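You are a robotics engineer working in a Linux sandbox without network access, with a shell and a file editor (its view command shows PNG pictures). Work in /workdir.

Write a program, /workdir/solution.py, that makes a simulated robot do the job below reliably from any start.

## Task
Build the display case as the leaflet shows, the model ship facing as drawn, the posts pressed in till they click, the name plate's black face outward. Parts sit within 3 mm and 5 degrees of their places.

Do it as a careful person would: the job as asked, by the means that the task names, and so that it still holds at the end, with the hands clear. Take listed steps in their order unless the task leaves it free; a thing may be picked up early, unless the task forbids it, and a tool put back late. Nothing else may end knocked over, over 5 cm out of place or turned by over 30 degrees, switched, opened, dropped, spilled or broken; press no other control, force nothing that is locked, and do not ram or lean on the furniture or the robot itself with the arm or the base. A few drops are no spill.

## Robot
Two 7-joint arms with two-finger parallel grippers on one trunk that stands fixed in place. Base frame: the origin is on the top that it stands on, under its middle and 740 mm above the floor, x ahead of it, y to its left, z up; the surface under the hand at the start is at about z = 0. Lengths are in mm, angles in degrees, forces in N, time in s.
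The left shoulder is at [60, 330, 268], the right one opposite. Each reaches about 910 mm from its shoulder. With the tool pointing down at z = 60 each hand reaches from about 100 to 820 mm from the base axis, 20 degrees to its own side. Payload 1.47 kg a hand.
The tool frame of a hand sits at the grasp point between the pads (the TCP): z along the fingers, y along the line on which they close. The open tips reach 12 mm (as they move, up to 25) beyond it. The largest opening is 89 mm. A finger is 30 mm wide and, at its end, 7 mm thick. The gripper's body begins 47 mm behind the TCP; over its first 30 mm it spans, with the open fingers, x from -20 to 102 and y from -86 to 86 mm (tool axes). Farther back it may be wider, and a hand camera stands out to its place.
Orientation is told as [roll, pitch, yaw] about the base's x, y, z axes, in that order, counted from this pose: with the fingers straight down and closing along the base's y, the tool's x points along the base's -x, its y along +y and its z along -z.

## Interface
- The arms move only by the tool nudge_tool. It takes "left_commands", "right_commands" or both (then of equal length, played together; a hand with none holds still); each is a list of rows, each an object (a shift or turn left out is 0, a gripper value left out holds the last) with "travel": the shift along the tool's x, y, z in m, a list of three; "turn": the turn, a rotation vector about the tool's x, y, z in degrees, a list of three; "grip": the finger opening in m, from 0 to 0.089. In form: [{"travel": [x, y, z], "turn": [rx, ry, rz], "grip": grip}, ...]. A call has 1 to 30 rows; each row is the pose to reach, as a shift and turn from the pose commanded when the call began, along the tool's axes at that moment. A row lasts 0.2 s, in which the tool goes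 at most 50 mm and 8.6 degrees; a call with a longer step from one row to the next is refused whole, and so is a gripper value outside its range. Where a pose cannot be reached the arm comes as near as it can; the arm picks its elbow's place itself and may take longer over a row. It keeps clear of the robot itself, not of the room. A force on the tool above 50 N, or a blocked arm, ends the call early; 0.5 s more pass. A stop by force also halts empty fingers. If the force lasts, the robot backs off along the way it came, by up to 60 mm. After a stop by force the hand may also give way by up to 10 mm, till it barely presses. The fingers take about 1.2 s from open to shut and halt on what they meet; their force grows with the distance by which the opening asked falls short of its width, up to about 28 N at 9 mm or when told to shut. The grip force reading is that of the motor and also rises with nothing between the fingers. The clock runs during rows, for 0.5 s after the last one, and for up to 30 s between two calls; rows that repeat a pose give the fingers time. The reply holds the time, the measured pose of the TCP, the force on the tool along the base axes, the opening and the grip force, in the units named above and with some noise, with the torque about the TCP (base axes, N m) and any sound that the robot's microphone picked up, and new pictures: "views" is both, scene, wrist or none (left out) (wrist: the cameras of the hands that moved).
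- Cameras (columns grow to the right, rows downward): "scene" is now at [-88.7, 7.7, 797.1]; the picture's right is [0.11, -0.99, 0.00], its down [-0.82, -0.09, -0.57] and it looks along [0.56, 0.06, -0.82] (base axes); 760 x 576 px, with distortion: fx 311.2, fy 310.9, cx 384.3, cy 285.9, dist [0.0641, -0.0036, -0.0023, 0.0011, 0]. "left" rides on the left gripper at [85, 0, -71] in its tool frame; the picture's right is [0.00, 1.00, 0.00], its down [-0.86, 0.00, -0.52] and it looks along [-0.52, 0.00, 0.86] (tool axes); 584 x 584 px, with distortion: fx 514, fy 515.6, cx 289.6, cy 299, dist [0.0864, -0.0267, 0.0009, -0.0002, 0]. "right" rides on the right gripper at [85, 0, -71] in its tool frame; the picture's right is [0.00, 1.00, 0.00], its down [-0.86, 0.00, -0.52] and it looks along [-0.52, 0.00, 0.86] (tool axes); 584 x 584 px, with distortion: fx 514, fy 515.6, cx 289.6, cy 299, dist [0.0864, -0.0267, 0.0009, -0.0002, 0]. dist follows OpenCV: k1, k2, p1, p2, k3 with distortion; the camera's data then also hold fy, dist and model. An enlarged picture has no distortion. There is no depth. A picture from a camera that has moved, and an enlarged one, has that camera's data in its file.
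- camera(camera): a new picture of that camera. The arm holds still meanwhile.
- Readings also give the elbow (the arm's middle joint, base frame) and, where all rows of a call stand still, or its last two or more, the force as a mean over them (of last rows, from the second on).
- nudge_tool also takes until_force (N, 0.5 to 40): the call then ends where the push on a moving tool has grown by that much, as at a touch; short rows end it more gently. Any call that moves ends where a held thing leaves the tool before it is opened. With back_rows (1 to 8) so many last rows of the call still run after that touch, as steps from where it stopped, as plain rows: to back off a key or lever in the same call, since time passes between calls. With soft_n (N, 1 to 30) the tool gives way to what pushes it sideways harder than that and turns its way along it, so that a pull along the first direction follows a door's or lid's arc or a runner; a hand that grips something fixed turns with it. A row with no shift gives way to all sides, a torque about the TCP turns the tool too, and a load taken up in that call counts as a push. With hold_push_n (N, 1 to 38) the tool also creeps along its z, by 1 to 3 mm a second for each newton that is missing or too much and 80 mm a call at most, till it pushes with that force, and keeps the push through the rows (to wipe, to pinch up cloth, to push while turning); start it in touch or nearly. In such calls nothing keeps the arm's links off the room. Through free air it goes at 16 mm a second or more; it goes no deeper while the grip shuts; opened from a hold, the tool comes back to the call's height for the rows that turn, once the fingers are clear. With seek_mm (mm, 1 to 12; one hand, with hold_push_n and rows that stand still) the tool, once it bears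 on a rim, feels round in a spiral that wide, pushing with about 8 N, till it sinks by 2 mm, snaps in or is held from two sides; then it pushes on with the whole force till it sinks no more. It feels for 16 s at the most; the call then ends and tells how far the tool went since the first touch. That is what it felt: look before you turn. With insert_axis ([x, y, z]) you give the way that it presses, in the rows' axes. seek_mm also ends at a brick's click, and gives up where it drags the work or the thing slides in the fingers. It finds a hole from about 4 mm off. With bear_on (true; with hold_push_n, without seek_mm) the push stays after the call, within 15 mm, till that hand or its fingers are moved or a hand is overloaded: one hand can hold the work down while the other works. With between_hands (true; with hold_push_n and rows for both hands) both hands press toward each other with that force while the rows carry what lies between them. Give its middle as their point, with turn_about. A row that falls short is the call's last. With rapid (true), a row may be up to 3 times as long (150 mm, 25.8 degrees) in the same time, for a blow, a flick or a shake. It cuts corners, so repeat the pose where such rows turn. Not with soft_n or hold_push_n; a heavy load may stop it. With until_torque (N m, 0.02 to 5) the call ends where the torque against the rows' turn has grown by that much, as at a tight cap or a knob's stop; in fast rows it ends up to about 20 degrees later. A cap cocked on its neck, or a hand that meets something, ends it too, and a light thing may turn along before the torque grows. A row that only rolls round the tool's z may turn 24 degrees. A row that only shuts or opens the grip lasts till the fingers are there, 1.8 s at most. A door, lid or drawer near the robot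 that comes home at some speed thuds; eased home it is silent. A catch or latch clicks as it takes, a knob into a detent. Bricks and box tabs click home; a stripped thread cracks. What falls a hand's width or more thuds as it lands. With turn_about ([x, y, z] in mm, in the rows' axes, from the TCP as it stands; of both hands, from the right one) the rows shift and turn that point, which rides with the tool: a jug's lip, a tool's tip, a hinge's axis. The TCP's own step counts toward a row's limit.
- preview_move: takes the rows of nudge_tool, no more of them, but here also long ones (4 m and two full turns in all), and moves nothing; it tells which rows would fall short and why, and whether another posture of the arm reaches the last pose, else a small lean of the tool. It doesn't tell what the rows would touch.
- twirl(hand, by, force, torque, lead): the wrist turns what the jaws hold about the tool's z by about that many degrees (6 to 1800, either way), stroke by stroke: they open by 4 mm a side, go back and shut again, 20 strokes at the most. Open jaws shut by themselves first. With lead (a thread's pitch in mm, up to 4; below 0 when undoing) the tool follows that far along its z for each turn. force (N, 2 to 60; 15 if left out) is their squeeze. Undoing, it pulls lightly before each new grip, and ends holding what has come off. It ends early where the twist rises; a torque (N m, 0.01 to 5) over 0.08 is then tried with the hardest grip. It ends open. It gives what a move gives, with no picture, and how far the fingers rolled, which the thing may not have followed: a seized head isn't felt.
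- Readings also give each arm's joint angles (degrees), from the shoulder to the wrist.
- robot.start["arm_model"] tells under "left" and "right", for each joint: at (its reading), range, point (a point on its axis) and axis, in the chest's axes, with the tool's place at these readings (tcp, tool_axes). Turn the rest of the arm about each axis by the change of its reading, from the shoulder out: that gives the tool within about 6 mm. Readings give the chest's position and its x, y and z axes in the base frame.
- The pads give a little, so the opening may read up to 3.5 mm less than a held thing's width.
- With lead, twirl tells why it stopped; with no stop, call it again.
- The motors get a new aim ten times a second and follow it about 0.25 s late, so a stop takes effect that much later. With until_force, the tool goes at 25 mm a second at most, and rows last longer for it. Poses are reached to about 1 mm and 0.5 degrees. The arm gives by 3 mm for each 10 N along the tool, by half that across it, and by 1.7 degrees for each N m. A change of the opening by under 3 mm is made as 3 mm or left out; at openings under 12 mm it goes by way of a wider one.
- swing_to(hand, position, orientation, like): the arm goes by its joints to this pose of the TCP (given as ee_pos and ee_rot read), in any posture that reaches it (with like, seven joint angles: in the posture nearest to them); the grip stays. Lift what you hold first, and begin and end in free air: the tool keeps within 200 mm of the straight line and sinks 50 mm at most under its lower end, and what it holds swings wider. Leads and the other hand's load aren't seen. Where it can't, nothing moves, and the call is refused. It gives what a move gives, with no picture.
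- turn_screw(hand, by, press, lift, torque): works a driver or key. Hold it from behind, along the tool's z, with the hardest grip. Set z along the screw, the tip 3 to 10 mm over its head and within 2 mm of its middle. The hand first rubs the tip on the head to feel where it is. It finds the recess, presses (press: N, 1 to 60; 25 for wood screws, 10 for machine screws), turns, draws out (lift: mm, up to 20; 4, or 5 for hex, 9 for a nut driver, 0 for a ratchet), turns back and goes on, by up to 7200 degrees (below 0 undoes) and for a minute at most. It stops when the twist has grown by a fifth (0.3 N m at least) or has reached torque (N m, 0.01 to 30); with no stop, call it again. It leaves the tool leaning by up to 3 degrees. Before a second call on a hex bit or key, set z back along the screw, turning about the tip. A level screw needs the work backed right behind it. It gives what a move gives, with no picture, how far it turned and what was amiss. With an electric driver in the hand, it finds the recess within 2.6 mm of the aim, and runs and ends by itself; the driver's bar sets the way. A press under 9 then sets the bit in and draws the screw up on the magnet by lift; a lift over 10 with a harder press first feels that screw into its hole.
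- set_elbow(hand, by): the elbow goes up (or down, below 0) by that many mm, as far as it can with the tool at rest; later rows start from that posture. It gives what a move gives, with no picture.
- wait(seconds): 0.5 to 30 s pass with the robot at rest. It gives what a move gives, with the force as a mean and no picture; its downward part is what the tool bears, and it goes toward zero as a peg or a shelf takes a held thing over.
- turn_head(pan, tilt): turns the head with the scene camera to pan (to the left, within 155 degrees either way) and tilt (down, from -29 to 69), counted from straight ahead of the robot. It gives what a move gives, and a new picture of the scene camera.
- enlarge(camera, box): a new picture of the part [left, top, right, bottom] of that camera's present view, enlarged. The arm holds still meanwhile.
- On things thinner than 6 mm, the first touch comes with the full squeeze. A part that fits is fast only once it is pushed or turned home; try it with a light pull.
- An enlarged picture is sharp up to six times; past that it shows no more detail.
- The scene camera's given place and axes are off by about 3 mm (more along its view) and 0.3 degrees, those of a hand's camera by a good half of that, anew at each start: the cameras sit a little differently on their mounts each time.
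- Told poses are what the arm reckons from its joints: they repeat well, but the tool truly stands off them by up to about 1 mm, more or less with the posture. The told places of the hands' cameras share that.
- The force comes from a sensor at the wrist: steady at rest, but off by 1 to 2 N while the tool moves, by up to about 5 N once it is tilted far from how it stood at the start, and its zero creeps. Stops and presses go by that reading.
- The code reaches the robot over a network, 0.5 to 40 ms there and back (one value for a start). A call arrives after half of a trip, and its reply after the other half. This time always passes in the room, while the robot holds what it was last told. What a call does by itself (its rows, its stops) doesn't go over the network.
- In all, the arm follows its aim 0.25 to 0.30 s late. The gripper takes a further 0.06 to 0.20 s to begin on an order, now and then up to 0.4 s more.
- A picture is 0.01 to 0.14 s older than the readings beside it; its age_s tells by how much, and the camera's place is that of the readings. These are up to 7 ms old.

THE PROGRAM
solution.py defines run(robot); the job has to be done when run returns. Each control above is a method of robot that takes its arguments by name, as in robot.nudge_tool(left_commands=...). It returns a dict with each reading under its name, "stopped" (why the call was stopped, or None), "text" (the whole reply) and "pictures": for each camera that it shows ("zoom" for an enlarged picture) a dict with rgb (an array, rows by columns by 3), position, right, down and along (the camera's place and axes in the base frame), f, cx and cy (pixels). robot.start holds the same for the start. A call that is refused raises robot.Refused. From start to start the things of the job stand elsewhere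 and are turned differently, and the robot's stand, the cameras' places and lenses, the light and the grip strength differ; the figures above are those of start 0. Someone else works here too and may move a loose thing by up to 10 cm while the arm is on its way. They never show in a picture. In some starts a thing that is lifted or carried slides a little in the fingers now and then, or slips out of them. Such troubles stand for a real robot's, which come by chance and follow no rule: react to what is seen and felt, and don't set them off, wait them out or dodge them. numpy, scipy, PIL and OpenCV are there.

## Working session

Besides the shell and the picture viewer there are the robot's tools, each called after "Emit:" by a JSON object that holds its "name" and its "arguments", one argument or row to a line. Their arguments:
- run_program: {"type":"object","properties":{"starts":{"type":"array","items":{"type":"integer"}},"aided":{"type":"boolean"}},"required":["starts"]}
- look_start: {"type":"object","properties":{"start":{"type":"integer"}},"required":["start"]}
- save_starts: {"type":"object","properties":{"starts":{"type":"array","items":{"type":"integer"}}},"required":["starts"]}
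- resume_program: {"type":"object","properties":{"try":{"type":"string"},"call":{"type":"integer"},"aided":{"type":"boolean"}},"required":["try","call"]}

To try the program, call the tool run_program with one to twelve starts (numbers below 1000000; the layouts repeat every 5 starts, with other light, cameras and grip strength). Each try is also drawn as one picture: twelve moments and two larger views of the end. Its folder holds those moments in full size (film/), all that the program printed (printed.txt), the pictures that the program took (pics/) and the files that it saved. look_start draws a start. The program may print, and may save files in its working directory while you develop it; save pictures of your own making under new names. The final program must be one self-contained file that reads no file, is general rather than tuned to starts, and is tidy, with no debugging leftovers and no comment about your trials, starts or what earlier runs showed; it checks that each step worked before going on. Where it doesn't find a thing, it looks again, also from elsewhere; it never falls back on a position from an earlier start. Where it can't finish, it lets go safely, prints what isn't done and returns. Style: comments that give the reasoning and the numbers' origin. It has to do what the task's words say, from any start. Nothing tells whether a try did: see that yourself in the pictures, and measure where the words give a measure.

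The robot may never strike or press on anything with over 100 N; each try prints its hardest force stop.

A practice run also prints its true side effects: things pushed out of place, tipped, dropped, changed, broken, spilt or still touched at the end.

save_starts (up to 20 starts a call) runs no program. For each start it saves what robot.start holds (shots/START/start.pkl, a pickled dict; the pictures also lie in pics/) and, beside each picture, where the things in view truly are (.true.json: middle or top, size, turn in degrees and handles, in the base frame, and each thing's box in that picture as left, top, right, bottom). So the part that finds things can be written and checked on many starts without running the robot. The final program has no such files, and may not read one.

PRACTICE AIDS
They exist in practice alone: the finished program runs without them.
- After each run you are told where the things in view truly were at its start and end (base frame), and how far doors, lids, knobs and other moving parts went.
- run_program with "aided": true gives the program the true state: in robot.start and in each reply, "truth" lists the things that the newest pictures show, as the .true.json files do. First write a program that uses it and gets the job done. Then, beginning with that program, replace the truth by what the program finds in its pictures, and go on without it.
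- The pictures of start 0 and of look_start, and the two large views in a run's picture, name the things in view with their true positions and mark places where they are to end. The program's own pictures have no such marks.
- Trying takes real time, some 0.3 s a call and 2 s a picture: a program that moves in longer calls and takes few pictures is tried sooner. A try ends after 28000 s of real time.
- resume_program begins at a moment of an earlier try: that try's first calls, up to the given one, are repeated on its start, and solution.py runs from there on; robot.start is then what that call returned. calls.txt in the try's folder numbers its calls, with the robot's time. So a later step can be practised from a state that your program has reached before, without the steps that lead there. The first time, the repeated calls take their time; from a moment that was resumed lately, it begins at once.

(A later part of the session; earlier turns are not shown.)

```bash
cd /workdir; cat dev/p5_job.py
```

```text
# ---------------------------------------------------------------- the job

SURE, DOUBTFUL, FAIR = 0.55, 0.42, 0.3      # support of a fit: beyond doubt, worth a wider search, the least that counts
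ASIDE = 1.2 * np.array([(0, 0), (0, 1), (0, -1), (1, 0), (-1, 0), (0, 2), (0, -2), (2, 0), (-2, 0)])    # a mouth leads in by 1.2 mm
INSPECTED = ("ship", "lid", "name plate")       # these are checked by sight; posts click, and panes are felt
HIGH = 300.0                # at this height a part clears the case by 55 mm, whichever way it is held
PADS = pose((0, 0, 10))     # the middle of the pads' contact, about which a held part tips


def outlook(hand, point, height):
    """A pose at this height, turned like hand, that has the point in clear view.

    The camera sees from 2 degrees off the fingers' direction to 37, where the fingertips begin."""
    T = hand_down(0, 0, height, yaw_of(hand) + 180)
    eye, ray = apply(T, MOUNT[:3, 3]), T[:3, :3] @ turned((0, -22, 0)) @ UP
    return shifted(T, point - eye - ray * (point[2] - eye[2]) / ray[2])


class Builder:
    def __init__(self, robot):
        self.robot = robot
        self.arms = [Arm(robot, "left"), Arm(robot, "right")]
        self.arm = None         # the arm that is out over the table; the other one is parked
        self.plinth, self.post_tray, self.pane_tray, self.parts = make_kit()
        self.stands = [self.plinth, self.post_tray, self.pane_tray]

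    @property
    def held(self):
        return next((part for part in self.parts if self.arm and part.holder is self.arm), None)

    # -- finding things

    def loaded_shape(self, thing):
        """The thing's shape, hidden where the parts that stand in it are in the way."""
        load = [np.sort(apply(part.local, box), axis=0) + [[-1.5], [1.5]]
                for part in self.parts if part.holder is thing for box in part.solids]

        def shape(eye):
            edges, solids = thing.shape(eye)
            return edges, solids + load
        return shape

    def floor(self, point):
        """The height of what a loose part stands on there: a tray's floor or the table."""
        for tray in (self.post_tray, self.pane_tray):
            if tray.T is not None and (np.abs(apply(inv(tray.T), point)[:2]) < tray.top[:2]).all():
                return 5.0
        return 0.0

    def settle(self, thing, view, T, span=20.0):
        """The best fit of a standing thing within span mm of T, and its support."""
        shape = self.loaded_shape(thing)
        if thing.holder is None:
            T = at_height(T, self.floor(T[:3, 3]) if isinstance(thing, Part) else 0.0)
        poses = [T @ upright(0, 0, 0, turn) for turn in (-1.6, -0.8, 0, 0.8, 1.6)]
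        fits = [fit([view], rough, shape, (2, 2, thing.give, 0, 0, 1), (3, 2, 1.5), lens=(0, 0, view.doubt, 0, 0, 0))[:2]
                for rough in (T, *sweep(view, poses, shape, span * np.eye(3)[:2]))]
        return max(fits, key=lambda found: found[1] - 0.008 * gap(found[0], T)[0])     # in doubt, the nearer one

    def search(self, thing, view, middle, radius):
        """Fits of a standing thing within radius of middle, as (pose, support, worth), the best first."""
        half_x, half_y, x, z = thing.top
        foot = self.floor(middle) if isinstance(thing, Part) else 0.0
        found = []
        for rough in rectangles(view, half_x, half_y, foot + z, middle, radius):
            ways = []
            for turn in (0, 180):
                T, support = self.settle(thing, view, rough @ upright(0, 0, 0, turn) @ pose((-x, 0, 0)), span=5)
                as_before = thing.T is not None and gap(T, thing.T)[1] < 45
                ways.append((T, support, likeness(view, T, thing.marks or thing.shape)[0] + 0.08 * as_before))
            T, support, marks = max(ways, key=lambda way: way[1] + 2 * way[2])
            found.append((T, support, support + marks))
        return sorted(found, key=lambda f: -f[2]) or [(pose(middle), 0.0, 0.0)]

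    def scene(self, close_on=None, radius=0.0):
        """The scene camera's picture, or the part of it that shows radius mm round a point."""
        view = View(self.robot.camera(camera="scene")["pictures"]["scene"])
        if close_on is None:
            return view
        size = np.array(view.rgb.shape[1::-1])
        # A box of under 130 pixels would be enlarged beyond what is sharp.
        half = np.clip(radius * view.f[0] / np.linalg.norm(close_on - view.eye) * 1.2, 65, size.min() / 2)
        middle = np.clip(view.pixels(close_on), half, size - half)
        box = [int(edge) for edge in (*(middle - half), *(middle + half))]
        return View(self.robot.enlarge(camera="scene", box=box)["pictures"]["zoom"])

    def survey(self, thing, middle, radius):
        """Find a thing with the scene camera, turning the head if the present view fails."""
        if self.arm:
            self.park(self.arm)
        size = np.hypot(*thing.top[:2])
        toward = np.degrees(np.arctan2(middle[1], middle[0]))
        for pan in (None, toward, toward + 30, toward - 30):
            if pan is not None:
                self.robot.turn_head(pan=float(pan), tilt=55.0)
            # A wide search is only rough, so each place that comes near the best gets an enlarged picture.
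            wide = self.search(thing, self.scene(middle if radius < 300 else None, radius + size), middle, radius)
            close = [self.search(thing, self.scene(T[:3, 3], size + 40), T[:3, 3], 25)[0]
                     for T, _, worth in wide if worth > wide[0][2] - 0.3]
            T, support, _ = max(close, key=lambda found: found[2])
            if support > DOUBTFUL:
                thing.holder, thing.local = None, T
                return
        raise Mishap(f"the {thing.name} is nowhere to be seen")

    def look(self):
        """A picture of the working hand's camera; a held part's pose is brought up to date by it."""
        view, part = self.arm.look(), self.held
        if part:
            self.follow(part, view)
            view.blockers += [(part.T, np.array(low) - 2, np.array(high) + 2) for low, high in part.solids]
        return view

    def follow(self, part, view):
        """Fit the held part: it may have slid down between the pads, or tipped about them."""
        if part.shape is None:
            return
        pads = raised(self.arm.T @ PADS, 0)
        spins = np.arange(-12, 12.1, 1.5) if part.name == "lid" else [0]        # the lid's knob is round

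        def fitted(T, reaches):
            # One picture tells little along its line of sight; what settles that is that things slide downward.
            freedom = (0.35, 0.5, 1.5, 0.3, 0.8, 2 if len(spins) > 1 else 0.3)
            T, support, _ = fit([view], T, part.shape, freedom, reaches, inv(T) @ pads)
            return T, support - 0.003 * sum(gap(T, part.T))

        T, support = fitted(part.T, (6, 4, 2.5, 1.5, 1.5))
        for aside, tips in ((2, np.arange(-9, 9.1, 1.0)), (15, np.arange(-24, 24.1, 1.5))):
            if support < (SURE if aside == 2 else DOUBTFUL):
                poses = [pads @ offset((0, 0, 9, 0, tip, 0)) @ upright(0, 0, 0, spin) @ inv(pads) @ part.T
                         for tip in tips for spin in (spins if aside == 2 else [0])]
                rough = sweep(view, poses, part.shape, (aside * pads[:3, 0], 17 * UP), count=6)
                T, support = max((T, support), *(fitted(R, (3, 2, 1.5, 1.5)) for R in rough), key=lambda f: f[1])
        if support > FAIR:
            part.local = inv(self.arm.T) @ T

    def locate(self, thing, hand, at, height):
        """Look at the thing from above, with its point at in clear view, and take its pose from that.

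        Someone may have moved it by 100 mm; then it is sought, and looked at anew."""
        for _ in range(5):
            self.travel(outlook(hand, apply(thing.T, at), height), height)
            view = self.look()
            T, support = self.settle(thing, view, thing.T)
            if support < SURE:
                T, support = max((T, support), self.search(thing, view, thing.T[:3, 3], 125)[0][:2], key=lambda f: f[1])
            if support < FAIR:
                self.survey(thing, thing.T[:3, 3], 200)
                continue
            moved, angle = gap(T, thing.T)
            thing.local = T
            if moved < 15 and angle < 10:
                return view
        raise Mishap(f"the {thing.name} is not seen clearly")

    def still_there(self, thing, view):
        """Whether a closer picture, which shows only a part of the thing, agrees with its pose."""
        shape = self.loaded_shape(thing)
        T, support, _ = fit([view], thing.T, shape, (0.3, 0.3, 0.3, 0, 0, 0.1), (3, 2, 1.5), trust=1.0)
        if support > SURE and gap(T, thing.T)[0] < 1.0:
            thing.local = at_height(T, thing.T[2, 3])
            return True
        return fit([view], thing.T, shape, (0.8, 0.8, 0.8, 0, 0, 0.2), (6, 4, 2.5), trust=1.0)[1] > FAIR

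    def calibrate(self):
        """Find the hand camera's true mount, which is off by up to 4 mm.

        The hand turns over the plinth: an error of the mount turns with it, the plinth does not."""
        arm, plinth = self.arm, self.plinth
        for _ in range(3):
            ahead = arm.bearing(plinth.T) + 180
            hands = [hand_down(*plinth.T[:2, 3], 200, ahead + turn) for turn in (-110, 0, 110)]
            views = [self.locate(plinth, hand, (0, 0, 22), 200) for hand in hands]
            T, support, fix = fit(views, plinth.T, self.loaded_shape(plinth), (30, 30, 0.1, 0.05, 0.05, 20),
                                  (14, 8, 5, 3, 2, 1.5), lens=(2, 2, 2, 0.2, 0.2, 0.2))
            if support > SURE:
                plinth.local = upright(*T[:2, 3], 0, yaw_of(T))
                arm.mount, arm.calibrated = arm.mount @ fix, True
                return
        raise Mishap(f"the {arm.side} hand's views of the plinth do not agree")

    # -- moving about

    def travel(self, T, height):
        """Go to T: straight if it is near, else up to height, across, and down."""
        arm = self.arm
        out, over = raised(arm.aim, height), raised(T, height)
        if np.linalg.norm((out - over)[:2, 3]) > 10 or gap(out, over)[1] > 8:
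            arm.go(out)
            arm.go(over)
        arm.go(T)

    def park(self, arm):
        self.swing(arm, arm.parking)

    def swing(self, arm, T):
        """A swing may sag by 50 mm, so it starts where the hand and its load would still clear the case."""
        height = HIGH if lean_of(arm.aim) > 20 or (self.held and arm is self.arm) else 225
        if arm.z < height - 5:
            arm.line(at_height(arm.aim, height))
        if arm.swing(T):
            return
        # Where the direct way is refused, the way by the parking place is mostly open.
        if not arm.swing(arm.parking):
            arm.go(arm.parking)
        if not arm.swing(T):
            raise Mishap(f"the {arm.side} hand cannot get to {np.round(T[:3, 3])}")

    def plan(self, part):
        """The arm, the grasp and the seat: what is in easy reach, by the arm at work if it is near enough."""
        def cost(choice):
            arm, grasp, seat = choice
            ends = [part.T @ grasp, self.plinth.T @ seat @ grasp]
            poses = ends + [raised(T, part.clear) for T in ends]
            poses += [outlook(T, at, max(part.clear, 225)) for T, at in zip(ends, (part.T[:3, 3], self.plinth.T[:3, 3]))]
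            reach = max(np.linalg.norm((T[:3, 3] - arm.shoulder)[:2]) for T in ends)
            twist = sum(abs(wrap(yaw_of(T) - arm.bearing(T))) for T in ends)
            return 50 * max(12 - min(map(arm.ease, poses)), 0) + reach - 100 * (arm is self.arm) + twist / 10

        return min(((arm, grasp, seat) for arm in self.arms for grasp in part.grasps for seat in part.seats), key=cost)

    def take_turn(self, arm):
        if self.arm is not arm:
            if self.arm:
                self.park(self.arm)
            self.arm = arm
        if not arm.calibrated:
            self.calibrate()

    # -- the steps for one part

    def pick(self, part, grasp):
        arm, stand = self.arm, part.holder or part
        height = max(part.clear, 225)
        arm.grip(part.opening)
        self.swing(arm, outlook(part.T @ grasp, part.T[:3, 3], height))
        self.locate(stand, part.T @ grasp, (inv(stand.T) @ part.T)[:3, 3], height)
        self.travel(backed(part.T @ grasp, 45), part.clear)
        view = self.look()
        T = part.T
        if part.shape:
            if part.holder in (self.post_tray, self.pane_tray):
                view.blockers += [(stand.T, *rack) for rack in stand.shape(UP)[1]]
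            T, support = self.settle(part, view, T, span=5)
            if support < FAIR:
                raise Mishap(f"the {part.name} is not where it was")
        elif not self.still_there(stand, view):
            raise Mishap(f"the {stand.name} is not where it was")
        else:
            T = part.T
        self.check_side(part, view, T)
        G = T @ grasp
        arm.line(backed(G, 40))
        if arm.touch(G, 8) and gap(arm.T, G)[0] > 3:
            raise Mishap(f"the fingers met something on the way to the {part.name}")
        self.close_on(part, arm, G, grasp, part.width)
        arm.line(shifted(arm.aim, 20 * UP), step=8)

    def check_side(self, part, view, T):
        """The name plate's label must show where it would at T; if not, the plate has to be turned."""
        if part.name != "name plate":
            return
        shares = [plate_colours([view], part.flipped(T, axis)) + 0.05 * (axis == 2) for axis in range(3)]    # in doubt, upright
        if max(shares) > plate_colours([view], T) + 0.25:
            part.local, part.lost = part.flipped(part.local, np.argmax(shares)), part is self.held
            raise Mishap("the name plate is the wrong way round")

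    def close_on(self, part, arm, G, grasp, width):
        """Shut the hand, which has been sent to G for this grasp."""
        arm.grip(0)
        if abs(arm.width - width) > 2:
            raise Mishap(f"the fingers closed to {arm.width} mm, not on the {part.name}")
        if not self.held:
            part.rest = part.T
        # The pads centre the part and square it to them; only its place along them is as found.
        off = inv(arm.T) @ G
        part.holder, part.local = arm, offset((off[0, 3], 0, off[2, 3], 0, turn_of(off)[1], 0)) @ inv(grasp)
        self.arm, arm.pinch, part.misses = arm, arm.width, 0

    def seated(self, part):
        """The hand's pose that has the held part in its seat; after each miss, a little to another side."""
        return self.plinth.T @ part.seat @ pose((*ASIDE[part.misses % len(ASIDE)], 0)) @ inv(part.local)

    def carry(self, part):
        """Bring the part to 4 mm over its seat's mouth."""
        arm = self.arm
        for _ in range(3):
            self.locate(self.plinth, self.seated(part), (0, 0, 22), max(part.clear, 225))
            # The leaning hand comes in along its fingers, under the lid's edge; 25 mm leave room for a slide.
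            self.travel(backed(shifted(self.seated(part), UP * (part.depth + 4)), 25), part.clear)
            view = self.look()
            if self.still_there(self.plinth, view):
                break
        self.check_side(part, view, part.T)
        arm.touch(shifted(self.seated(part), UP * (part.depth + 4)), 4)

    def insert(self, part):
        """Lower the part till it bears. One that lands on the mouth's bevel is led in by a firmer push."""
        arm, clicks = self.arm, self.arm.clicks
        enough = 4.0 if part.name == "post" else 2.5        # a post bears on its catch 1 to 2.5 mm over its seat

        def short():
            return arm.z - self.seated(part)[2, 3]

        for force in (5, 8, 12) if part.shape else (5, 7):      # more would tip a pane, unseen, in the fingers
            if short() > enough:
                arm.touch(shifted(self.seated(part), -4 * UP), force, step=3)
        if short() > enough:
            self.look()     # it may only have slid in the fingers
        # A pane that went most of the way is in its grooves, and pressing on its top will tell the rest.
        if short() > (enough if part.shape else 35):
            over = short()
            part.misses += 1
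            # A pane that stops elsewhere than on the posts' tops, or there again and again, has shifted in the fingers.
            part.lost = part.shape is None and (abs(over - 91) > 2.5 or part.misses % 5 == 0)
            raise Mishap(f"the {part.name} stops {over:.0f} mm over its seat")
        part.down = abs(short()) < enough
        if part.name == "post":
            for force in (14, 18, 22):
                if arm.clicks == clicks:
                    arm.press(force)
            part.down = arm.clicks > clicks

    def release(self, part):
        arm = self.arm
        arm.grip(part.opening)
        part.holder, part.local, part.placed = self.plinth, part.seat, True
        arm.line(backed(arm.aim, 45), step=15)

    def press_home(self, part):
        """Press on the part's top with the shut fingertips, which also tells its height."""
        arm, clicks = self.arm, self.arm.clicks
        top = 104 if part.name == "post" else 90
        T = hand_down(*apply(part.T, (0, 0, top + 25.1)), yaw_of(arm.aim) + 180)
        arm.go(at_height(arm.aim, T[2, 3] + 35))
        arm.grip(0)
        arm.go(shifted(T, 35 * UP))
        arm.touch(shifted(T, -4 * UP), 6)
        if part.name == "post":
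            for force in (16, 22, 30):
                if arm.clicks == clicks:
                    arm.press(force)
        over = arm.z - T[2, 3]
        arm.line(shifted(arm.aim, 20 * UP), step=15)
        if abs(over) > 2.5:
            raise Mishap(f"the {part.name} does not go home")
        part.down = True

    def inspect(self, part):
        """See that a part sits in its seat (the task allows 3 mm and 5 degrees); if not, it is to be taken again."""
        for plinth_moved in (False, True):
            view = self.locate(self.plinth, self.arm.aim, (0, 0, 22), 225) if plinth_moved else self.look()
            T = self.settle(part, view, part.T, span=12)[0]
            T, support, _ = fit([view], T, part.shape, (2, 2, 1, 1, 1, 2), (3, 2, 1.5))
            far, angle = gap(T, part.T)
            if support > FAIR and far < 2.5 and angle < 4:
                return
        part.placed = False
        raise Mishap(f"the {part.name} is not seen in its seat")

    def fit_in(self, part):
        if part.lost:
            Rescue(self, part).run()
        if not part.placed:
            if not self.held:
                arm, grasp, part.seat = self.plan(part)
                self.take_turn(arm)
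                self.pick(part, grasp)
            self.carry(part)
            self.insert(part)
            self.release(part)
        if not part.down:
            self.press_home(part)
        if part.name in INSPECTED:
            self.inspect(part)

    def recover(self, part, again):
        """Get into a state from which the part can be tried again; again tells that this is not its first mishap."""
        arm = self.arm
        if self.held and abs(arm.width - arm.pinch) < 2:
            if arm.z < part.clear:
                arm.line(shifted(arm.aim, UP * min(part.depth + 5, part.clear - arm.z)), step=10)
            return
        if self.held:
            x, y, z = (inv(self.plinth.T @ part.seat) @ part.T)[:3, 3]
            if np.hypot(x, y) < 4 and z < part.depth - min(part.depth / 2, 15):     # it left the fingers within its seat
                part.holder, part.local, part.placed = self.plinth, part.seat, True
                part.down = part.name in INSPECTED
            else:
                part.holder, part.local, part.lost = None, part.T, True
        elif again:
            part.holder, part.local, part.lost = None, part.T, True
            part.placed = part.down = False
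        self.withdraw(arm, max(arm.width, part.opening))

    def withdraw(self, arm, opening):
        """Open the hand and draw it back along its fingers. Unless it is to work on from there, it is parked."""
        arm.grip(opening)
        with contextlib.suppress(Mishap):       # a part of the way will do
            arm.line(backed(arm.T, 60), step=15)
        if lean_of(arm.aim) > 20 or arm is not self.arm:
            self.park(arm)

    def give_up(self):
        """Set a held part down where it was taken from, and take the hands away."""
        part, arm = self.held, self.arm
        if part:
            T = part.rest @ inv(part.local)
            with contextlib.suppress(Mishap):
                self.swing(arm, at_height(T if lean_of(T) < 30 else raised(T, 0), HIGH))
            with contextlib.suppress(Mishap):
                arm.touch(at_height(arm.aim, 20), 5, step=10)
            part.holder, part.local = None, part.T
            with contextlib.suppress(Mishap):
                self.withdraw(arm, min(arm.width + 20, 89))
        for arm in self.arms:
            with contextlib.suppress(Mishap):
                self.park(arm)

    def build(self):
        for arm in self.arms:
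            arm.go(at_height(arm.aim, 340))     # over the leaflet, which is 265 mm high
            self.park(arm)
        for thing in self.stands:
            self.survey(thing, np.array([480.0, 0, 0]), 650)
        for part in self.parts:
            if part.T is None:
                self.survey(part, self.post_tray.T[:3, 3], 220)
        # Each hand that has work to do is calibrated while the plinth is bare; the first to work goes last.
        needed = [self.plan(part)[0] for part in self.parts]
        for arm in sorted(set(needed), key=needed.index, reverse=True):
            self.take_turn(arm)
        for part in self.parts:
            for tries in range(1, 17):
                try:
                    self.fit_in(part)
                    break
                except Mishap as mishap:
                    print(f"{part.name}: {mishap}")
                    if tries == 16 or isinstance(mishap, Hopeless):
                        raise
                    self.recover(part, again=tries > 1)
        self.park(self.arm)
```

```bash
cd /workdir; sed -n 1,250p dev/p6_rescue.py
```

```text
# ---------------------------------------------------------------- a part that has fallen

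MEETING = np.array([500.0, 0, 380])     # where a part changes hands: in easy reach of both, and over the leaflet
TINTED = ("narrow pane", "wide pane", "name plate")     # these are told from the racks' edges by their tint alone


@dataclasses.dataclass(eq=False)
class Hold:
    """A way of holding a part."""
    T: np.ndarray           # the tool's pose in the part's frame
    width: float
    final: bool = False     # the part can be seated like this
    play: float = 14.0      # of the open fingers; a fallen part is found to about 2 mm
    slack: float = 2.0      # by so much a hold that is only planned may turn out otherwise

    @property
    def opening(self):
        return min(self.width + self.play, 89)

    def boxes(self, T, margin=0.0):
        """What the hand takes up when the part is at T."""
        return set_at(T @ self.T, hand_boxes(self.width, self.opening), margin)


class Rescue:
    """Finds a fallen part, takes it up as it lies, and passes it on till a hand has it as its seat needs."""

    def __init__(self, job, part):
        self.job, self.part = job, part
        self.others = [thing for thing in job.stands + job.parts if thing is not part]
        self.finals = [Hold(T, part.width, True) for T in (*part.grasps, *part.spares)]
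        self.holds = list(self.holds_by(15, 5))
        square = self.holds_by(90, 7 if part.name == "name plate" else 15)      # two hands barely fit on the plate
        self.square = sorted((hold for hold in square if self.contact(hold) > 50), key=self.contact, reverse=True)
        steps = (np.linspace(low, high, int((high - low) / 4) + 2) for low, high in zip(*part.body))
        self.points = np.array(list(itertools.product(*steps)))

    def run(self):
        job, part = self.job, self.part
        if job.held:
            self.verify()
        for _ in range(12):
            if not job.held:
                self.find()
                if not part.lost:
                    return
                plan = self.plan(part.T)[1]
                if plan:
                    self.take_up(*plan)
                else:
                    self.shove(*self.way_out())
                continue
            route = self.route(job.arm, self.hold, 5)
            if route is None:
                raise Hopeless(f"the {part.name} cannot be turned into a grip for its seat")
            if not route:
                part.seat, part.lost = self.seat_for(job.arm, self.hold), False
                return job.swing(job.arm, outlook(job.seated(part), job.plinth.T[:3, 3], HIGH))
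            self.pass_on(route[0])
        raise Mishap(f"the {part.name} does not get into a grip for its seat")

    def other(self, arm):
        return self.job.arms[arm is self.job.arms[0]]

    def obstacles(self, margin=(2, 2, 0.3)):
        """Boxes round all else. The hand keeps 2 mm off their sides, and may all but touch their tops."""
        table = set_at(np.eye(4), [boxed(2000, 2000, -50, 0)], margin)
        return table + [box for thing in self.others for box in set_at(thing.T, thing.solids or [thing.body], margin)]

    # -- finding it

    def look(self, arm):
        view = arm.look()
        view.blockers += [box for thing in self.others for box in set_at(thing.T, thing.solids, -1)]
        return view

    def look_round(self, spot):
        """Pictures of a spot from three sides, as far apart as the arm can reach."""
        arm, views = self.job.arm, []
        hands = [outlook(hand_down(0, 0, 0, yaw), spot, 260) for yaw in range(0, 360, 40)]
        hands = sorted((T for T in hands if arm.ease(T) > 5), key=lambda T: arm.posture(T)[6])
        for T in max(itertools.combinations(hands, 3), default=hands,
                     key=lambda trio: np.prod([gap(*pair)[1] for pair in itertools.combinations(trio, 2)])):
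            with contextlib.suppress(Mishap):
                self.job.swing(arm, T)
                views.append(self.look(arm))
        return views

    def fit_near(self, views, T, spread):
        """The best fit within about spread mm of T, and its support. Edges are many, so colours count as well."""
        part = self.part
        seen = views if part.solids else [view.tinted for view in views]
        T, support = hone(seen, T, part.outline, part.middle, np.r_[[spread] * 3, part.blur] * ([1] * 3 + [min(spread / 2, 1)] * 3))
        if part.colours:
            return T, (support + part.colours(views, T)) / 2
        if not part.solids:
            return T, (support + glassiness(seen, T, part.outline, part.middle)) / 2
        return T, support

    def refit(self, views, T, spread=2.5):
        """The like for T and for its look-alikes that are turned half round; in doubt, T is the one."""
        starts = [T, *(self.part.flipped(T, axis) for axis in self.part.flips)]
        fits = [self.fit_near(views, start, spread) for start in starts]
        return max(fits, key=lambda found: found[1] + 0.02 * (found is fits[0]))

    def footing(self, T, slack):
        """How far, seen from above, the part's middle lies within what it touches at T, which may be slack mm off.

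        Below 0 it would fall over; a pose that is sunk in something has no footing at all."""
        points = apply(T, self.points)
        slots = [box for stand in self.job.stands for box in set_at(stand.T, stand.slots)]
        depth = np.minimum(depth_in(self.obstacles(0), points), -depth_in(slots, points))
        if depth.max() < -slack or np.mean(depth > slack + 1.5) > 0.03:
            return -np.inf
        touched = cv2.convexHull(np.float32(points[depth > -slack, :2]))
        return cv2.pointPolygonTest(touched, apply(T, self.part.middle)[:2].tolist(), True)

    def search(self, views, spot):
        """Fits of the part round a spot, as (pose, support); none is on a known part or where nothing can lie."""
        part = self.part
        known = [(thing.T, getattr(thing, "outline", thing.shape)) for thing in self.others]
        flows = [strange_edges(view, view.tinted.slopes(1.0) + view.slopes(1.0) * (part.name not in TINTED), known)
                 for view in views]
        attitudes = [turned((0, 0, yaw)) @ turned((0, by, 0)) @ turned((tilt, 0, 0))
                     for yaw in range(0, 360, 6) for tilt, by in part.tilts]
        taken = [apply(thing.T, thing.middle) for thing in self.others if isinstance(thing, Part)]

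        def possible(T, slack):
            apart = np.linalg.norm(apply(T, part.middle) - taken, axis=1).min() > 7
            return apart and (not part.across or self.footing(T, slack) > -slack)     # ship and lid are no boxes

        rough = (T for T in hunt(views, flows, part.outline, part.middle, attitudes, spot) if possible(T, 5))
        found = [self.refit(views, T) for T in itertools.islice(rough, 14)]
        return [(T, support) for T, support in found if possible(T, 3)]

    def find(self):
        """Seek the part where it left the hand, back along its way, and then in a ring round that."""
        job, part = self.job, self.part
        fell, taken = (apply(T, part.middle) * (1, 1, 0) for T in (part.T, part.T if part.rest is None else part.rest))
        spots = [*np.linspace(fell, taken, int(np.linalg.norm(fell - taken) / 120 + 1.6)),
                 *(fell + turned((0, 0, yaw)) @ (150, 0, 0) for yaw in range(0, 360, 60))]
        rack, slot = part.home
        best = part.T, 0.0
        job.arm.grip(89)
        for spot in spots:
            views = self.look_round(spot)
            if len(views) < 2:
                continue
            found = self.search(views, spot)
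            if rack and np.linalg.norm((rack.T @ slot)[:3, 3] - spot) < 110:
                # Often it drops back into its rack, where much of it is hidden; at first that counts in favour.
                T, support = self.fit_near(views, rack.T @ slot, 1.0)
                far = np.linalg.norm(apply(T - rack.T @ slot, part.middle))
                if far < 4 and support + 0.15 * (not part.tried) >= max([SURE, *(f[1] for f in found)]):
                    part.holder, part.local, part.lost = rack, slot, False
                    part.tried.append(part.T @ part.grasps[0])
                    return
            T, support = max(found, key=lambda f: f[1], default=best)
            if support > DOUBTFUL:      # pictures that have it in their middle confirm it or not
                best = max(best, self.refit(views + self.look_round(apply(T, part.middle)), T), key=lambda f: f[1])
            if best[1] > 0.6:
                break
        if best[1] < DOUBTFUL:
            raise Hopeless(f"the {part.name} is not to be found")
        part.local = self.levelled(best[0])

    def levelled(self, T):
        """A lying part that seems to slope by under 3 mm along an axis lies level there; pictures tell no finer."""
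        part, up = self.part, T[2, :3]
        size = np.ptp(part.body, axis=0)
        if abs(up[2]) > 0.7:
            return T
        axes = Rotation.align_vectors([up], [up * ((np.abs(up) * size > 3) | (size < 10))])[0].as_matrix()
        return T @ pose(part.middle, axes) @ pose(-part.middle)

    # -- ways to hold it

    def holds_by(self, degrees, step):
        """Holds that close along the part's axes, coming in every so many degrees and every step mm."""
        part = self.part
        size = np.ptp(part.body, axis=0)
        for axis, angle in itertools.product(part.across, range(0, 360, degrees)):
            y = np.eye(3)[axis]
            z = turned(y * angle) @ np.eye(3)[axis - 1]
            x = np.cross(y, z)
            half = np.abs(x) @ size / 2
            count = (half + 10) // step
            for aside in np.arange(-count, count + 1) * step:
                # The tips go 8 mm past the middle of what lies ahead, and 30 mm deep at most.
                ahead = part.middle + np.clip(aside, 1 - half, half - 1) * x
                enter, leave = np.sort((part.body - ahead) / (z + 1e-9), axis=0)
                tips = min((enter.max() + leave.min()) / 2 + 8, enter.max() + 30)
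                T = pose(part.middle + aside * x + (tips - fingertip(size[axis])) * z, np.column_stack([x, y, z]))
                room = free_way(Hold(T, size[axis] + 1).boxes(np.eye(4)), [(np.eye(4), *part.body)], z)
                for roll in (0, 180):
                    yield Hold(backed(T, max(3 - room, 0)) @ upright(0, 0, 0, roll), size[axis])

    def contact(self, hold):
        """The area (mm2) in which a pad meets the part; its outermost 2 mm at each side do not count."""
        x, z = np.meshgrid(np.arange(-12.75, 13, 0.5), fingertip(hold.width) - np.arange(0.25, 25, 0.5))
        points = apply(hold.T, np.stack([x, 0 * x, z], -1))
        return ((points > self.part.body[0]) & (points < self.part.body[1])).all(-1).sum() / 4

    @property
    def hold(self):
        """How the part is held now."""
        T = inv(self.part.local)
        final = any(far < 15 and angle < 8 for far, angle in (gap(T, hold.T) for hold in self.finals))
        return Hold(T, self.job.arm.pinch, final, slack=0.5)

    def seat_for(self, arm, hold):
        """The seat that the arm reaches best with this hold, or None."""
        def ease(seat):
            plinth = self.job.plinth.T
            T = plinth @ seat @ hold.T
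            return min(map(arm.ease, (T, outlook(T, plinth[:3, 3], 225), outlook(T, plinth[:3, 3], HIGH))))

        seat = max(self.part.seats, key=ease)
        return seat if ease(seat) > 5 else None

    def meeting(self, giver, held, taken):
        """The part's pose for a change of hands, each coming from its own side; None if they would touch."""
        ours, theirs = held.boxes(np.eye(4), held.slack), taken.boxes(np.eye(4), taken.slack)
        if free_way(ours, theirs, held.T[:3, 2]) < 0 or free_way(theirs, ours, taken.T[:3, 2]) < 0:
            return None
        axes = Rotation.align_vectors([(0, giver.sign, 0)], [(taken.T - held.T)[:3, 2]])[0].as_matrix()
        poses = [pose(MEETING, turned((0, roll, 0)) @ axes) @ pose(-self.part.middle) for roll in range(5, 360, 30)]

        def ease(T):
            if lean_of(T @ held.T) > 91:
                return -1
            return min(giver.ease(T @ held.T), *(self.other(giver).ease(backed(T @ taken.T, by)) for by in (0, 80)))

        T = max(poses, key=ease)
        return T if ease(T) > 4 + 2 * held.slack else None

    @functools.cache
    def relay(self, arm, hold, count):
        """So many holds by which the hands can take over in turn till one can seat the part, or None."""
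        if count == 0:
            return [] if hold.final and self.seat_for(arm, hold) is not None else None
        for taken in self.finals if count == 1 else self.square:
            rest = self.relay(self.other(arm), taken, count - 1)
            if rest is not None and self.meeting(arm, hold, taken) is not None:
                return [taken, *rest]
        return None

    def route(self, arm, hold, most):
        """The shortest relay of at most so many changes of hands, or None."""
        relays = (self.relay(arm, hold, count) for count in range(most + 1))
```

```bash
cd /workdir; sed -n 251,460p dev/p6_rescue.py; cat dev/log.py dev/tail.py
```

```text
        return next((relay for relay in relays if relay is not None), None)

    def grabs(self, T):
        """Ways to take the part as it lies at T, as (cost, hold, the tool's poses)."""
        standing = self.obstacles()
        for hold in self.finals + self.holds:
            G = T @ hold.T
            if lean_of(G) < 65:
                short = max(-free_way(hold.boxes(T), standing, G[:3, 2]), 0)
                hold = Hold(backed(hold.T, short), hold.width, hold.final)
                area = 400 - 40 * short if hold.final else self.contact(hold)
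                if area > 18:
                    yield 3000 / area, hold, [T @ hold.T]

    def scoops(self, T):
        """The like for a pane that lies flat: a finger goes under a raised edge and tips it up about the far one."""
        part, standing = self.part, self.obstacles()
        for square, lean, depth in itertools.product(self.square, (60, 50, 40), (16, 10, 6)):
            G, z = T @ square.T, square.T[:3, 2]
            if square.width > 5 or not 60 < lean_of(G) < 105:
                continue
            length = np.abs(z) @ np.ptp(part.body, axis=0)
            near = square.T[:3, 3] + z * ((part.middle - square.T[:3, 3]) @ z - length / 2)
            hold = Hold(pose(near + z * (depth - fingertip(square.width)), square.T[:3, :3]), square.width, play=24)
            near, far = apply(T, [near, near + z * length])
            turn = G[:3, 0] * np.sign(G[2, 1]) * (lean_of(G) - lean)
            arc = [far + turned(turn * share) @ (near - far) for share in np.linspace(0, 1, 12)]
            G = pose(far, turned(turn)) @ pose(-far) @ T @ hold.T
            G = shifted(G, G[:3, 1] * np.sign(G[2, 1]) * (hold.play / 2 - min(depth / 5, 2.5)))     # the edge just off the lower pad
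            path = [shifted(G, edge - arc[-1]) for edge in arc]
            hand = set_at(path[0], hand_boxes(hold.opening, hold.opening))
            if free_way(hand, standing + [(T, *part.body)], G[:3, 2]) > 0:
                yield 400 - 4 * lean + 20000 / self.contact(hold), hold, path      # a steep pad would push it away

    def plan(self, T, least=np.inf):
        """The best way to take the part up at T, if one costs less than least, with its cost before it.

        A way is the arm, the hold, the tool's poses, and whether the other hand will be needed."""
        job, part, options = self.job, self.part, []
        for cost, hold, path in (*self.grabs(T), *self.scoops(T)):
            # The camera and the wrist are best kept over the trays or the plinth: the leaflet stands
            # somewhere beyond them, and within 330 mm of the base the robot's own body is near.
            ends = apply(path[0], [(100, 0, -80), (0, 0, -200)])[:, :2]
            out = np.linalg.norm(ends[:, None] - [thing.T[:2, 3] for thing in job.stands], axis=2).min(1)
            inward = np.maximum(330 - np.linalg.norm(ends, axis=1), 0)
            tried = sum(far < 12 and angle < 20 for far, angle in (gap(path[0], G) for G in part.tried))
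            cost += lean_of(path[0]) + (out / 10 + inward).sum() + 60 * tried
            options += [(cost + 20 * (arm is not job.arm), arm, hold, path) for arm in job.arms
                        if np.linalg.norm(ends - self.other(arm).shoulder[:2], axis=1).min() > 260]
        best = None
        for cost, arm, hold, path in sorted(options, key=lambda option: option[0]):
            poses = path[0], path[-1], at_height(path[-1], HIGH), at_height(backed(path[0], 60), HIGH)
            if cost < least and all(arm.ease(G) > 5 for G in poses):
                route = self.route(arm, hold, int(min((least - cost) / 40, 3)))
                if route is not None:
                    least, best = cost + 40 * len(route), (arm, hold, path, bool(route))
        return least, best

    def pushers(self, shift):
        """Poses in which the shut fingers stand behind the part's middle and are free to push it by shift."""
        part, way = self.part, shift / np.linalg.norm(shift)
        standing = self.obstacles((0.7, 0.7, 0.3))
        length = np.abs(way @ part.T[:3, :3]) @ np.ptp(part.body, axis=0)
        behind = apply(part.T, part.middle) - way * (length / 2 + 4) + UP * (fingertip(0) - 6)
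        for aside, turn in itertools.product(sorted(range(-11, 12), key=abs), (90, 270, 0, 180)):
            half_along, half_across = (7, 15) if turn % 180 else (15, 7)
            if abs(aside) > half_across - 4:
                continue
            place = behind - way * half_along + np.cross(UP, way) * aside
            G = hand_down(*place, np.degrees(np.arctan2(way[1], way[0])) + turn)
            swept = [box for share in np.linspace(0, 1, 9) for box in set_at(shifted(G, share * shift), hand_boxes(0, 0))]
            short = max(-free_way(swept, standing, -UP), 0)
            if short < 6:       # the tips still reach down past the part's middle
                yield backed(G, short), shift + 4 * way

    def way_out(self):
        """The arm, its pose and its stroke for a short push after which the part can be taken well."""
        job, part = self.job, self.part
        racks = job.pane_tray.T[:3, 0]      # a part that lies nearly along them is led by them
        ways = [side * (racks if abs(edge @ racks) > 0.99 else edge * (1, 1, 0))
                for edge in part.T[:3, :3].T if abs(edge[2]) < 0.3 for side in (1, -1)]
        body = set_at(part.T, [part.body], -1)
        least, best = np.inf, None
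        for far, way in itertools.product((25, 45, 65, 85), ways):
            # What the part touches now, it slides along.
            blocked = any(0 < free_way(body, [box], way, start=0) < far + 2 for box in self.obstacles((0, 0, -2)))
            if blocked or self.footing(shifted(part.T, far * way), 2.5) < 4:
                continue
            push = next(((arm, G, stroke) for G, stroke in self.pushers(far * way) for arm in (job.arm, self.other(job.arm))
                         if min(map(arm.ease, (G, shifted(G, stroke), at_height(G, HIGH)))) > 5), None)
            if push:
                cost, plan = self.plan(shifted(part.T, far * way), least - far / 2)
                if plan:
                    least, best = cost + far / 2, push
        if best is None:
            raise Hopeless(f"the {part.name} lies where the fingers cannot get hold of it")
        return best

    # -- handling it

    def approach(self, arm, G, rise, feel):
        """Come down to 60 mm before G, and then along the fingers to it.

        Where the tips meet the ground there, they rise from it by so much; with feel, they seek it."""
        self.job.swing(arm, at_height(backed(G, 60), HIGH))
        if arm.touch(backed(G, 60), 6, step=10) or arm.touch(backed(G, 5), 6):
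            raise Mishap(f"the hand met something on the way to the {self.part.name}")
        met = arm.touch(backed(G, -rise - 3.5 if feel else 0), 3, step=1.5)
        if met or feel:
            arm.line(backed(arm.aim, rise) if met else G)

    def take_up(self, arm, hold, path, both):
        job, part, G = self.job, self.part, path[0]
        if both and not self.other(arm).calibrated:
            job.take_turn(self.other(arm))
        job.take_turn(arm)
        part.tried.append(G)
        arm.grip(hold.opening)
        # A flat part offers 3 mm to take it by, so its height is felt. The tips swing forward in closing.
        swing = fingertip(hold.width) - fingertip(hold.opening)
        self.approach(arm, G, swing + 0.4, feel=not hold.final and not path[1:] and self.contact(hold) < 150)
        if path[1:] and arm.rows(path[1:], until_force=8):
            raise Mishap(f"the {part.name} is caught")
        job.close_on(part, arm, path[-1], hold.T, hold.width)
        arm.line(shifted(arm.aim, 30 * UP), step=8)
        arm.line(at_height(arm.aim, HIGH), step=25)

    def shove(self, arm, G, stroke):
        """Push a part that is hemmed in to where it can be taken. A light tray may go along, so it is looked at anew."""
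        job, part = self.job, self.part
        job.take_turn(arm)
        arm.grip(0)
        self.approach(arm, G, 1.0, feel=True)
        start = arm.T
        arm.touch(shifted(arm.aim, stroke), 3, step=4)
        part.local = shifted(part.T, (arm.T - start)[:3, 3])
        arm.line(shifted(arm.aim, -3 * stroke / np.linalg.norm(stroke)))
        arm.line(backed(arm.aim, 80), step=15)
        job.locate(min(job.stands, key=lambda stand: gap(stand.T, G)[0]), G, (0, 0, 0), 260)

    def examine(self, taken):
        """Hold the part out; the other hand looks at it from where it would take over by this hold."""
        job, part = self.job, self.part
        giver, taker, held = job.arm, self.other(job.arm), self.hold
        T = self.meeting(giver, held, taken)
        job.swing(giver, T @ held.T)
        taker.grip(89)
        views = []
        # Turned for the grasp, the camera sees a pane edge-on; a quarter turn shows it a face.
        hands = [backed(T @ taken.T, 80) @ upright(0, 0, 0, roll) for roll in (-90, 0, 90)]
        for hand in sorted((H for H in hands if taker.ease(H) > 3), key=lambda H: taker.posture(H)[6]):
            job.swing(taker, hand)
            views.append(self.look(taker))
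            views[-1].blockers += set_at(giver.T, hand_boxes(held.width, held.width))
        T, support = max((self.refit(views, part.T, spread) for spread in (1.5, 6)), key=lambda f: f[1])
        if support > DOUBTFUL:
            part.local = inv(giver.T) @ T

    def verify(self):
        """Let the other hand see how the part sits in this one."""
        job, part = self.job, self.part
        arm, other, before = job.arm, self.other(job.arm), part.local
        if not other.calibrated:
            try:
                job.take_turn(other)
            finally:
                job.take_turn(arm)
        taken = next((hold for hold in self.square if self.meeting(arm, self.hold, hold) is not None), None)
        if taken:
            try:
                self.examine(taken)
            finally:
                job.park(other)
        if max(gap(before, part.local)) < 1.5:      # the two arms agree no better than that
            part.local = before
        else:
            part.misses = 0

    def pass_on(self, taken):
        """The other hand takes the part over, unless it sees that it is not held as was thought."""
        job, part = self.job, self.part
        giver, taker, held = job.arm, self.other(job.arm), self.hold
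        try:
            self.examine(taken)
            if self.meeting(giver, self.hold, taken) is None or gap(held.T, self.hold.T)[1] > 20:
                return job.park(taker)
            G = part.T @ taken.T
            taker.grip(taken.opening)
            job.swing(taker, backed(G, 80))
            if taker.touch(G, 6) and gap(taker.T, G)[0] > 3:
                raise Mishap(f"the {taker.side} hand met something on the way to the {part.name}")
            job.close_on(part, taker, G, taken.T, taken.width)
        except Mishap:
            job.withdraw(taker, taken.opening)
            raise
        job.withdraw(giver, held.opening)


def run(robot):
    job = Builder(robot)
    try:
        job.build()
    except (Mishap, robot.Refused) as mishap:
        print("Stopped:", mishap)
        job.give_up()
        print("Not done:", ", ".join(part.name for part in job.parts if not (part.placed and part.down)))


import pickle, time
class Spy:
    """development wrapper: logs every call"""
    def __init__(s, r): s.r=r; s.start=r.start; s.Refused=r.Refused; s.n=0; s.tag=''; s.f=open('log.txt','w'); s.last=r.start
    def __getattr__(s, k):
        fn=getattr(s.r,k)
        def call(**kw):
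            s.n+=1
            try: d=fn(**kw)
            except s.Refused as e:
                s.f.write('%d REFUSED %s %s %s\n'%(s.n,k,{a:np.round(b).tolist() for a,b in kw.items() if a in('like','position','orientation')},e)); s.f.flush(); raise
            s.last=d
            h=kw.get('hand') or ('left' if 'left_commands' in kw else 'right' if 'right_commands' in kw else kw.get('camera'))
            if h in('left','right'): s.h=h
            h=getattr(s,'h','left')
            o={a:b for a,b in kw.items() if not a.endswith('commands') and a not in('like','position','orientation')}
            rows=kw.get(h+'_commands')
            ex=''
            if rows: ex=' n=%d %s g=%s'%(len(rows),np.round(np.array(rows[-1]['travel'])*1000,1).tolist(),rows[-1].get('grip'))
            known=('t:','left_','right_','chest','head pan')
            extra=[l for l in d['text'].split('\n') if not l.startswith(known+("stops so far","stopped in")) and "joints allow" not in l and l!="taken" and 'times; it has' not in l]
            if h+'_ee_pos' in d:
                s.f.write('%d t=%.1f %s %s %s%s | p=%s r=%s F=%s M=%s w=%s gf=%s q=%s %s %s\n'%(s.n,d['t'],k[:5],h[0],o or '',ex,d[h+'_ee_pos'],d[h+'_ee_rot'],d[h+'_contact_force'],d[h+'_torque'],d[h+'_grip_width'],d[h+'_grip_force'],[int(x) for x in d[h+'_joint angles']],d['stopped'] or '',extra or ''))
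            else: s.f.write('%d %s %s %s\n'%(s.n,k,o,extra or ''))
            s.f.flush()
            return d
        return call
    def note(s,*a): s.tag=str(a[0]); s.f.write('# '+' '.join(str(x) for x in a)+'\n'); s.f.flush()
def save(name, pic, **kw):
    p={k:v for k,v in pic.items() if k!='rgb'}; p.update(kw)
    pickle.dump(p, open(name+'.pk','wb')); cv2.imwrite(name+'.png', pic['rgb'][:,:,::-1])
def true(d, name):
    return [upright(t['centre'][0],t['centre'][1],t['foot_top_z'][0],t['yaw']) for t in d['truth'] if t['name']==name]
def six(T): return np.round(np.r_[T[:3,3],turn_of(T)],2).tolist()

# ======== development logging, not part of the final program
def _dev():
    import functools
    S={}
    def note(*a): S['r'].note(*a)
    def rem(*a): S['r'].f.write('#  '+' '.join(str(x) for x in a)+'\n')
    def wrapm(cls,name,before=None,after=None):
        if not hasattr(cls,name): return
        fn=getattr(cls,name)
        def w(self,*a,**k):
            if before: before(self,*a,**k)
            r=fn(self,*a,**k)
            if after: after(r,self,*a,**k)
            return r
        setattr(cls,name,w)
    B=Builder
    for n in ('pick','carry','insert','press_home','inspect','recover','survey'):
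        wrapm(B,n,lambda s,p,*a,n=n,**k: note(n+' '+p.name))
    wrapm(B,'calibrate',lambda s: note('cal'),lambda r,s: rem('caled',six(inv(MOUNT)@s.arm.mount),six(s.plinth.T)))
    def looked(v,A):
        R=S['r']; save('v%03d'%R.n,list(R.last['pictures'].values())[0],T=A.T,w=A.width,cam=v.T,truth=R.last.get('truth'),tag=R.tag,
                       world={p.name+str(i):p.T for i,p in enumerate([S['b'].plinth,S['b'].post_tray,S['b'].pane_tray,*S['b'].parts])})
    wrapm(Arm,'look',None,looked)
    def scened(v,s,*a,**k): R=S['r']; save('s%03d'%R.n,list(R.last['pictures'].values())[0],truth=R.last.get('truth'),tag=R.tag)
    wrapm(B,'scene',None,scened)
    wrapm(B,'search',None,lambda r,s,t,*a: rem('SEARCH',t.name,np.round(np.array(six(r[0][0]))[[0,1,5]]).tolist(),' '.join('%.2f/%.2f'%x[1:] for x in r)))
    def settled(r,s,t,v,T,span=20):
        if __import__('sys')._getframe(2).f_code.co_name!='search': rem('settle',t.name,np.round(np.array(six(inv(T)@r[0]))[[0,1,2,5]],1).tolist(),'%.2f'%r[1])
    wrapm(B,'settle',None,settled)
    def fb(s,p,v): S['H']=p.local; S['fits']=[]
    def fa(r,s,p,v):
        if p.shape: rem('follow',p.name,np.round(p.local[:3,3]-S['H'][:3,3],1).tolist(),np.round(turn_of(p.local@inv(S['H'])),1).tolist(),'%.2f'%S['fits'][0],'best %.2f'%max(S['fits']))
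    wrapm(B,'follow',fb,fa)
    global fit
    f0=fit
    def f1(*a,**k):
        r=f0(*a,**k); S.setdefault('fits',[]).append(r[1]); import sys; c=sys._getframe(1).f_code.co_name
        if c in('still_there','pick','inspect','calibrate','refine'): rem('fit',c,np.round(six(inv(a[1])@r[0]),1).tolist(),'%.2f'%r[1])
        return r
    fit=f1
    wrapm(B,'insert',None,lambda r,s,p: rem('short %.1f'%(s.arm.z-s.seated(p)[2,3])))
    wrapm(B,'__init__',None,lambda r,s,*a: S.__setitem__('b',s))
    wrapm(B,'recover',lambda s,p,*a,**k: rem('MISHAP',__import__('sys').exc_info()[1]))
    R=Rescue; r1=lambda v: np.round(v,1).tolist()
    def where(p,T=None):
        T=p.T if T is None else T
        return 'mid %s z %s'%(r1(apply(T,p.middle)),np.round(T[:3,2],2).tolist())
    def truth(p):
        nm={'ship':'model ship','post':'corner post','lid':'case lid'}.get(p.name,p.name); ts=[t for t in S['r'].last.get('truth') or [] if t['name']==nm]
        if not ts: return ''
        t=min(ts,key=lambda t:np.linalg.norm(t['centre']-apply(p.T,p.middle))); return 'TRUE %s tilt %s'%(t['centre'],t['tilt'])
    wrapm(R,'find',lambda s: note('find '+s.part.name),lambda r,s: rem('FOUND',s.part.name,'home' if not s.part.lost else '',where(s.part),truth(s.part)))
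    wrapm(R,'search',None,lambda r,s,*a: rem('hunt',*['%.2f %s;'%(f[1],where(s.part,f[0])) for f in sorted(r,key=lambda f:-f[1])[:2]]))
    def refitted(r,s,v,T,spread=2.5):
        if spread!=2.5 or len(v)>3: rem('refit',len(v),spread,r1(six(inv(T)@r[0])),'%.2f'%r[1])
    wrapm(R,'refit',None,refitted); wrapm(R,'fit_near',None,lambda r,s,v,T,sp: sp==1.0 and rem('home?',r1(six(inv(T)@r[0])),'%.2f'%r[1]))
    hs=lambda s,h: 'w%g %s at %s z %s x %s area %d'%(h.width,'final' if h.final else '',r1(h.T[:3,3]),np.round(h.T[:3,2],2).tolist(),np.round(h.T[:3,0],2).tolist(),s.contact(h))
    wrapm(R,'plan',None,lambda r,s,T,least=None: least is None and r[1] and rem('PLAN %.0f'%r[0],r[1][0].side,'lean %.0f'%lean_of(r[1][2][0]),hs(s,r[1][1]),'scoop' if len(r[1][2])>1 else '',len(s.route(*r[1][:2],3))))
    wrapm(R,'take_up',lambda s,*a: note('take_up '+s.part.name)); wrapm(R,'shove',lambda s,*a: note('drag '+s.part.name,r1(a[2])))
    wrapm(R,'pass_on',lambda s,h: (note('pass_on '+s.part.name),rem('TO',hs(s,h))),lambda r,s,h: rem('passed',where(s.part),truth(s.part)))
    wrapm(R,'verify',lambda s: note('verify '+s.part.name),lambda r,s: rem('VERIFIED',hs(s,s.hold)))
    wrapm(B,'give_up',lambda s: (rem('MISHAP',__import__('sys').exc_info()[1]),note('give_up')))
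    global run
    r0=run
    def run(robot):
        S['r']=Spy(robot); t=time.process_time(); r0(S['r']); rem('cpu %.0f'%(time.process_time()-t))
_dev()
```

```bash
cd /workdir; awk 'length>120 {print FILENAME":"FNR": "length}' dev/p[1-6]*.py; python3 -m pyflakes --version; python3 -m pycodestyle --version; cat /tmp/r7.py | head -60
```

```text
dev/p1_geom.py:101: 127
dev/p2_arm.py:18: 122
dev/p2_arm.py:36: 123
dev/p3_see.py:293: 122
dev/p4_parts.py:24: 126
dev/p4_parts.py:212: 121
dev/p4_parts.py:213: 122
dev/p4_parts.py:228: 123
dev/p4_parts.py:237: 123
dev/p4_parts.py:238: 125
dev/p4_parts.py:241: 121
dev/p4_parts.py:243: 124
dev/p5_job.py:3: 121
dev/p5_job.py:4: 132
dev/p5_job.py:56: 121
dev/p5_job.py:215: 121
dev/p5_job.py:263: 128
dev/p5_job.py:386: 121
dev/p6_rescue.py:93: 132
dev/p6_rescue.py:279: 133
dev/p6_rescue.py:321: 122
dev/p6_rescue.py:339: 124
dev/p6_rescue.py:379: 121
exec(open('/tmp/r4.py').read().split("def case")[0])
def real(run,i,mid,z,x=None):
    global B
    Rb.start=pickle.load(open('/workdir/shots/%s/start.pkl'%run[-1],'rb'))
    B=Builder(Rb); p=ld(shots(run,'find star')[0]); load(p); part=B.parts[i]
    z=np.array(z)/np.linalg.norm(z); x=np.cross(z,UP); x/=np.linalg.norm(x)
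    part.holder=None; part.local=pose(mid,np.column_stack([x,np.cross(z,x),z]))@pose(-part.middle)
    B.arm=B.arms[1]; return go(part)
def go(part):
    t0=time.time(); R=Rescue(B,part); P=R.plan(part.T)[1]; print(part.name,'in tray',r1(apply(inv(B.pane_tray.T)@part.T,part.middle)),end=' ')
    if not P:
        try:
            arm,G,st=R.way_out(); print('shove',arm.side,six(G),st,'%.0fs'%(time.time()-t0),end=' ')
            P=R.plan(shifted(part.T,st*(1-4/np.linalg.norm(st))))[1]
        except Mishap as m: print(m,'%.0fs'%(time.time()-t0)); return R
    arm,h,path,both=P; print(arm.side,'lean %.0f..%.0f'%(lean_of(path[0]),lean_of(path[-1])),r1(path[0][:3,3]),r1(path[0][:3,2]),hs(R,h),len(R.route(arm,h)),flush=True)
    return R
def case(i,place,tilt,yaw=0,run='021_start0'):
    global B
    Rb.start=pickle.load(open('/workdir/shots/%s/start.pkl'%run[-1],'rb'))
    B=Builder(Rb); p=ld(shots(run,'pick star')[0]); load(p); part=B.parts[i]
    for q in B.parts[5:i]: q.holder,q.local=B.plinth,q.seats[0]
    part.holder=None; part.local=B.pane_tray.T@pose(place,turned((0,0,yaw))@turned((tilt,0,0)))@pose(-part.middle)
    B.arm=B.arms[1]; return go(part)
if __name__=='__main__':
  real('022_start4',5,(390.9,-221.4,48.9),(0.25,-0.02,0.97))
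  real('022_start5',5,(292.6,-222.7,6.7),(0.99,0.07,0.13))
  case(10,(-2,-67,6.5),-90); case(10,(0,-66,6.5),-90,3)
  case(8,(0,84,22.5),90,0,'022_start1')
python3.13: No module named pyflakes
python3.13: No module named pycodestyle
```

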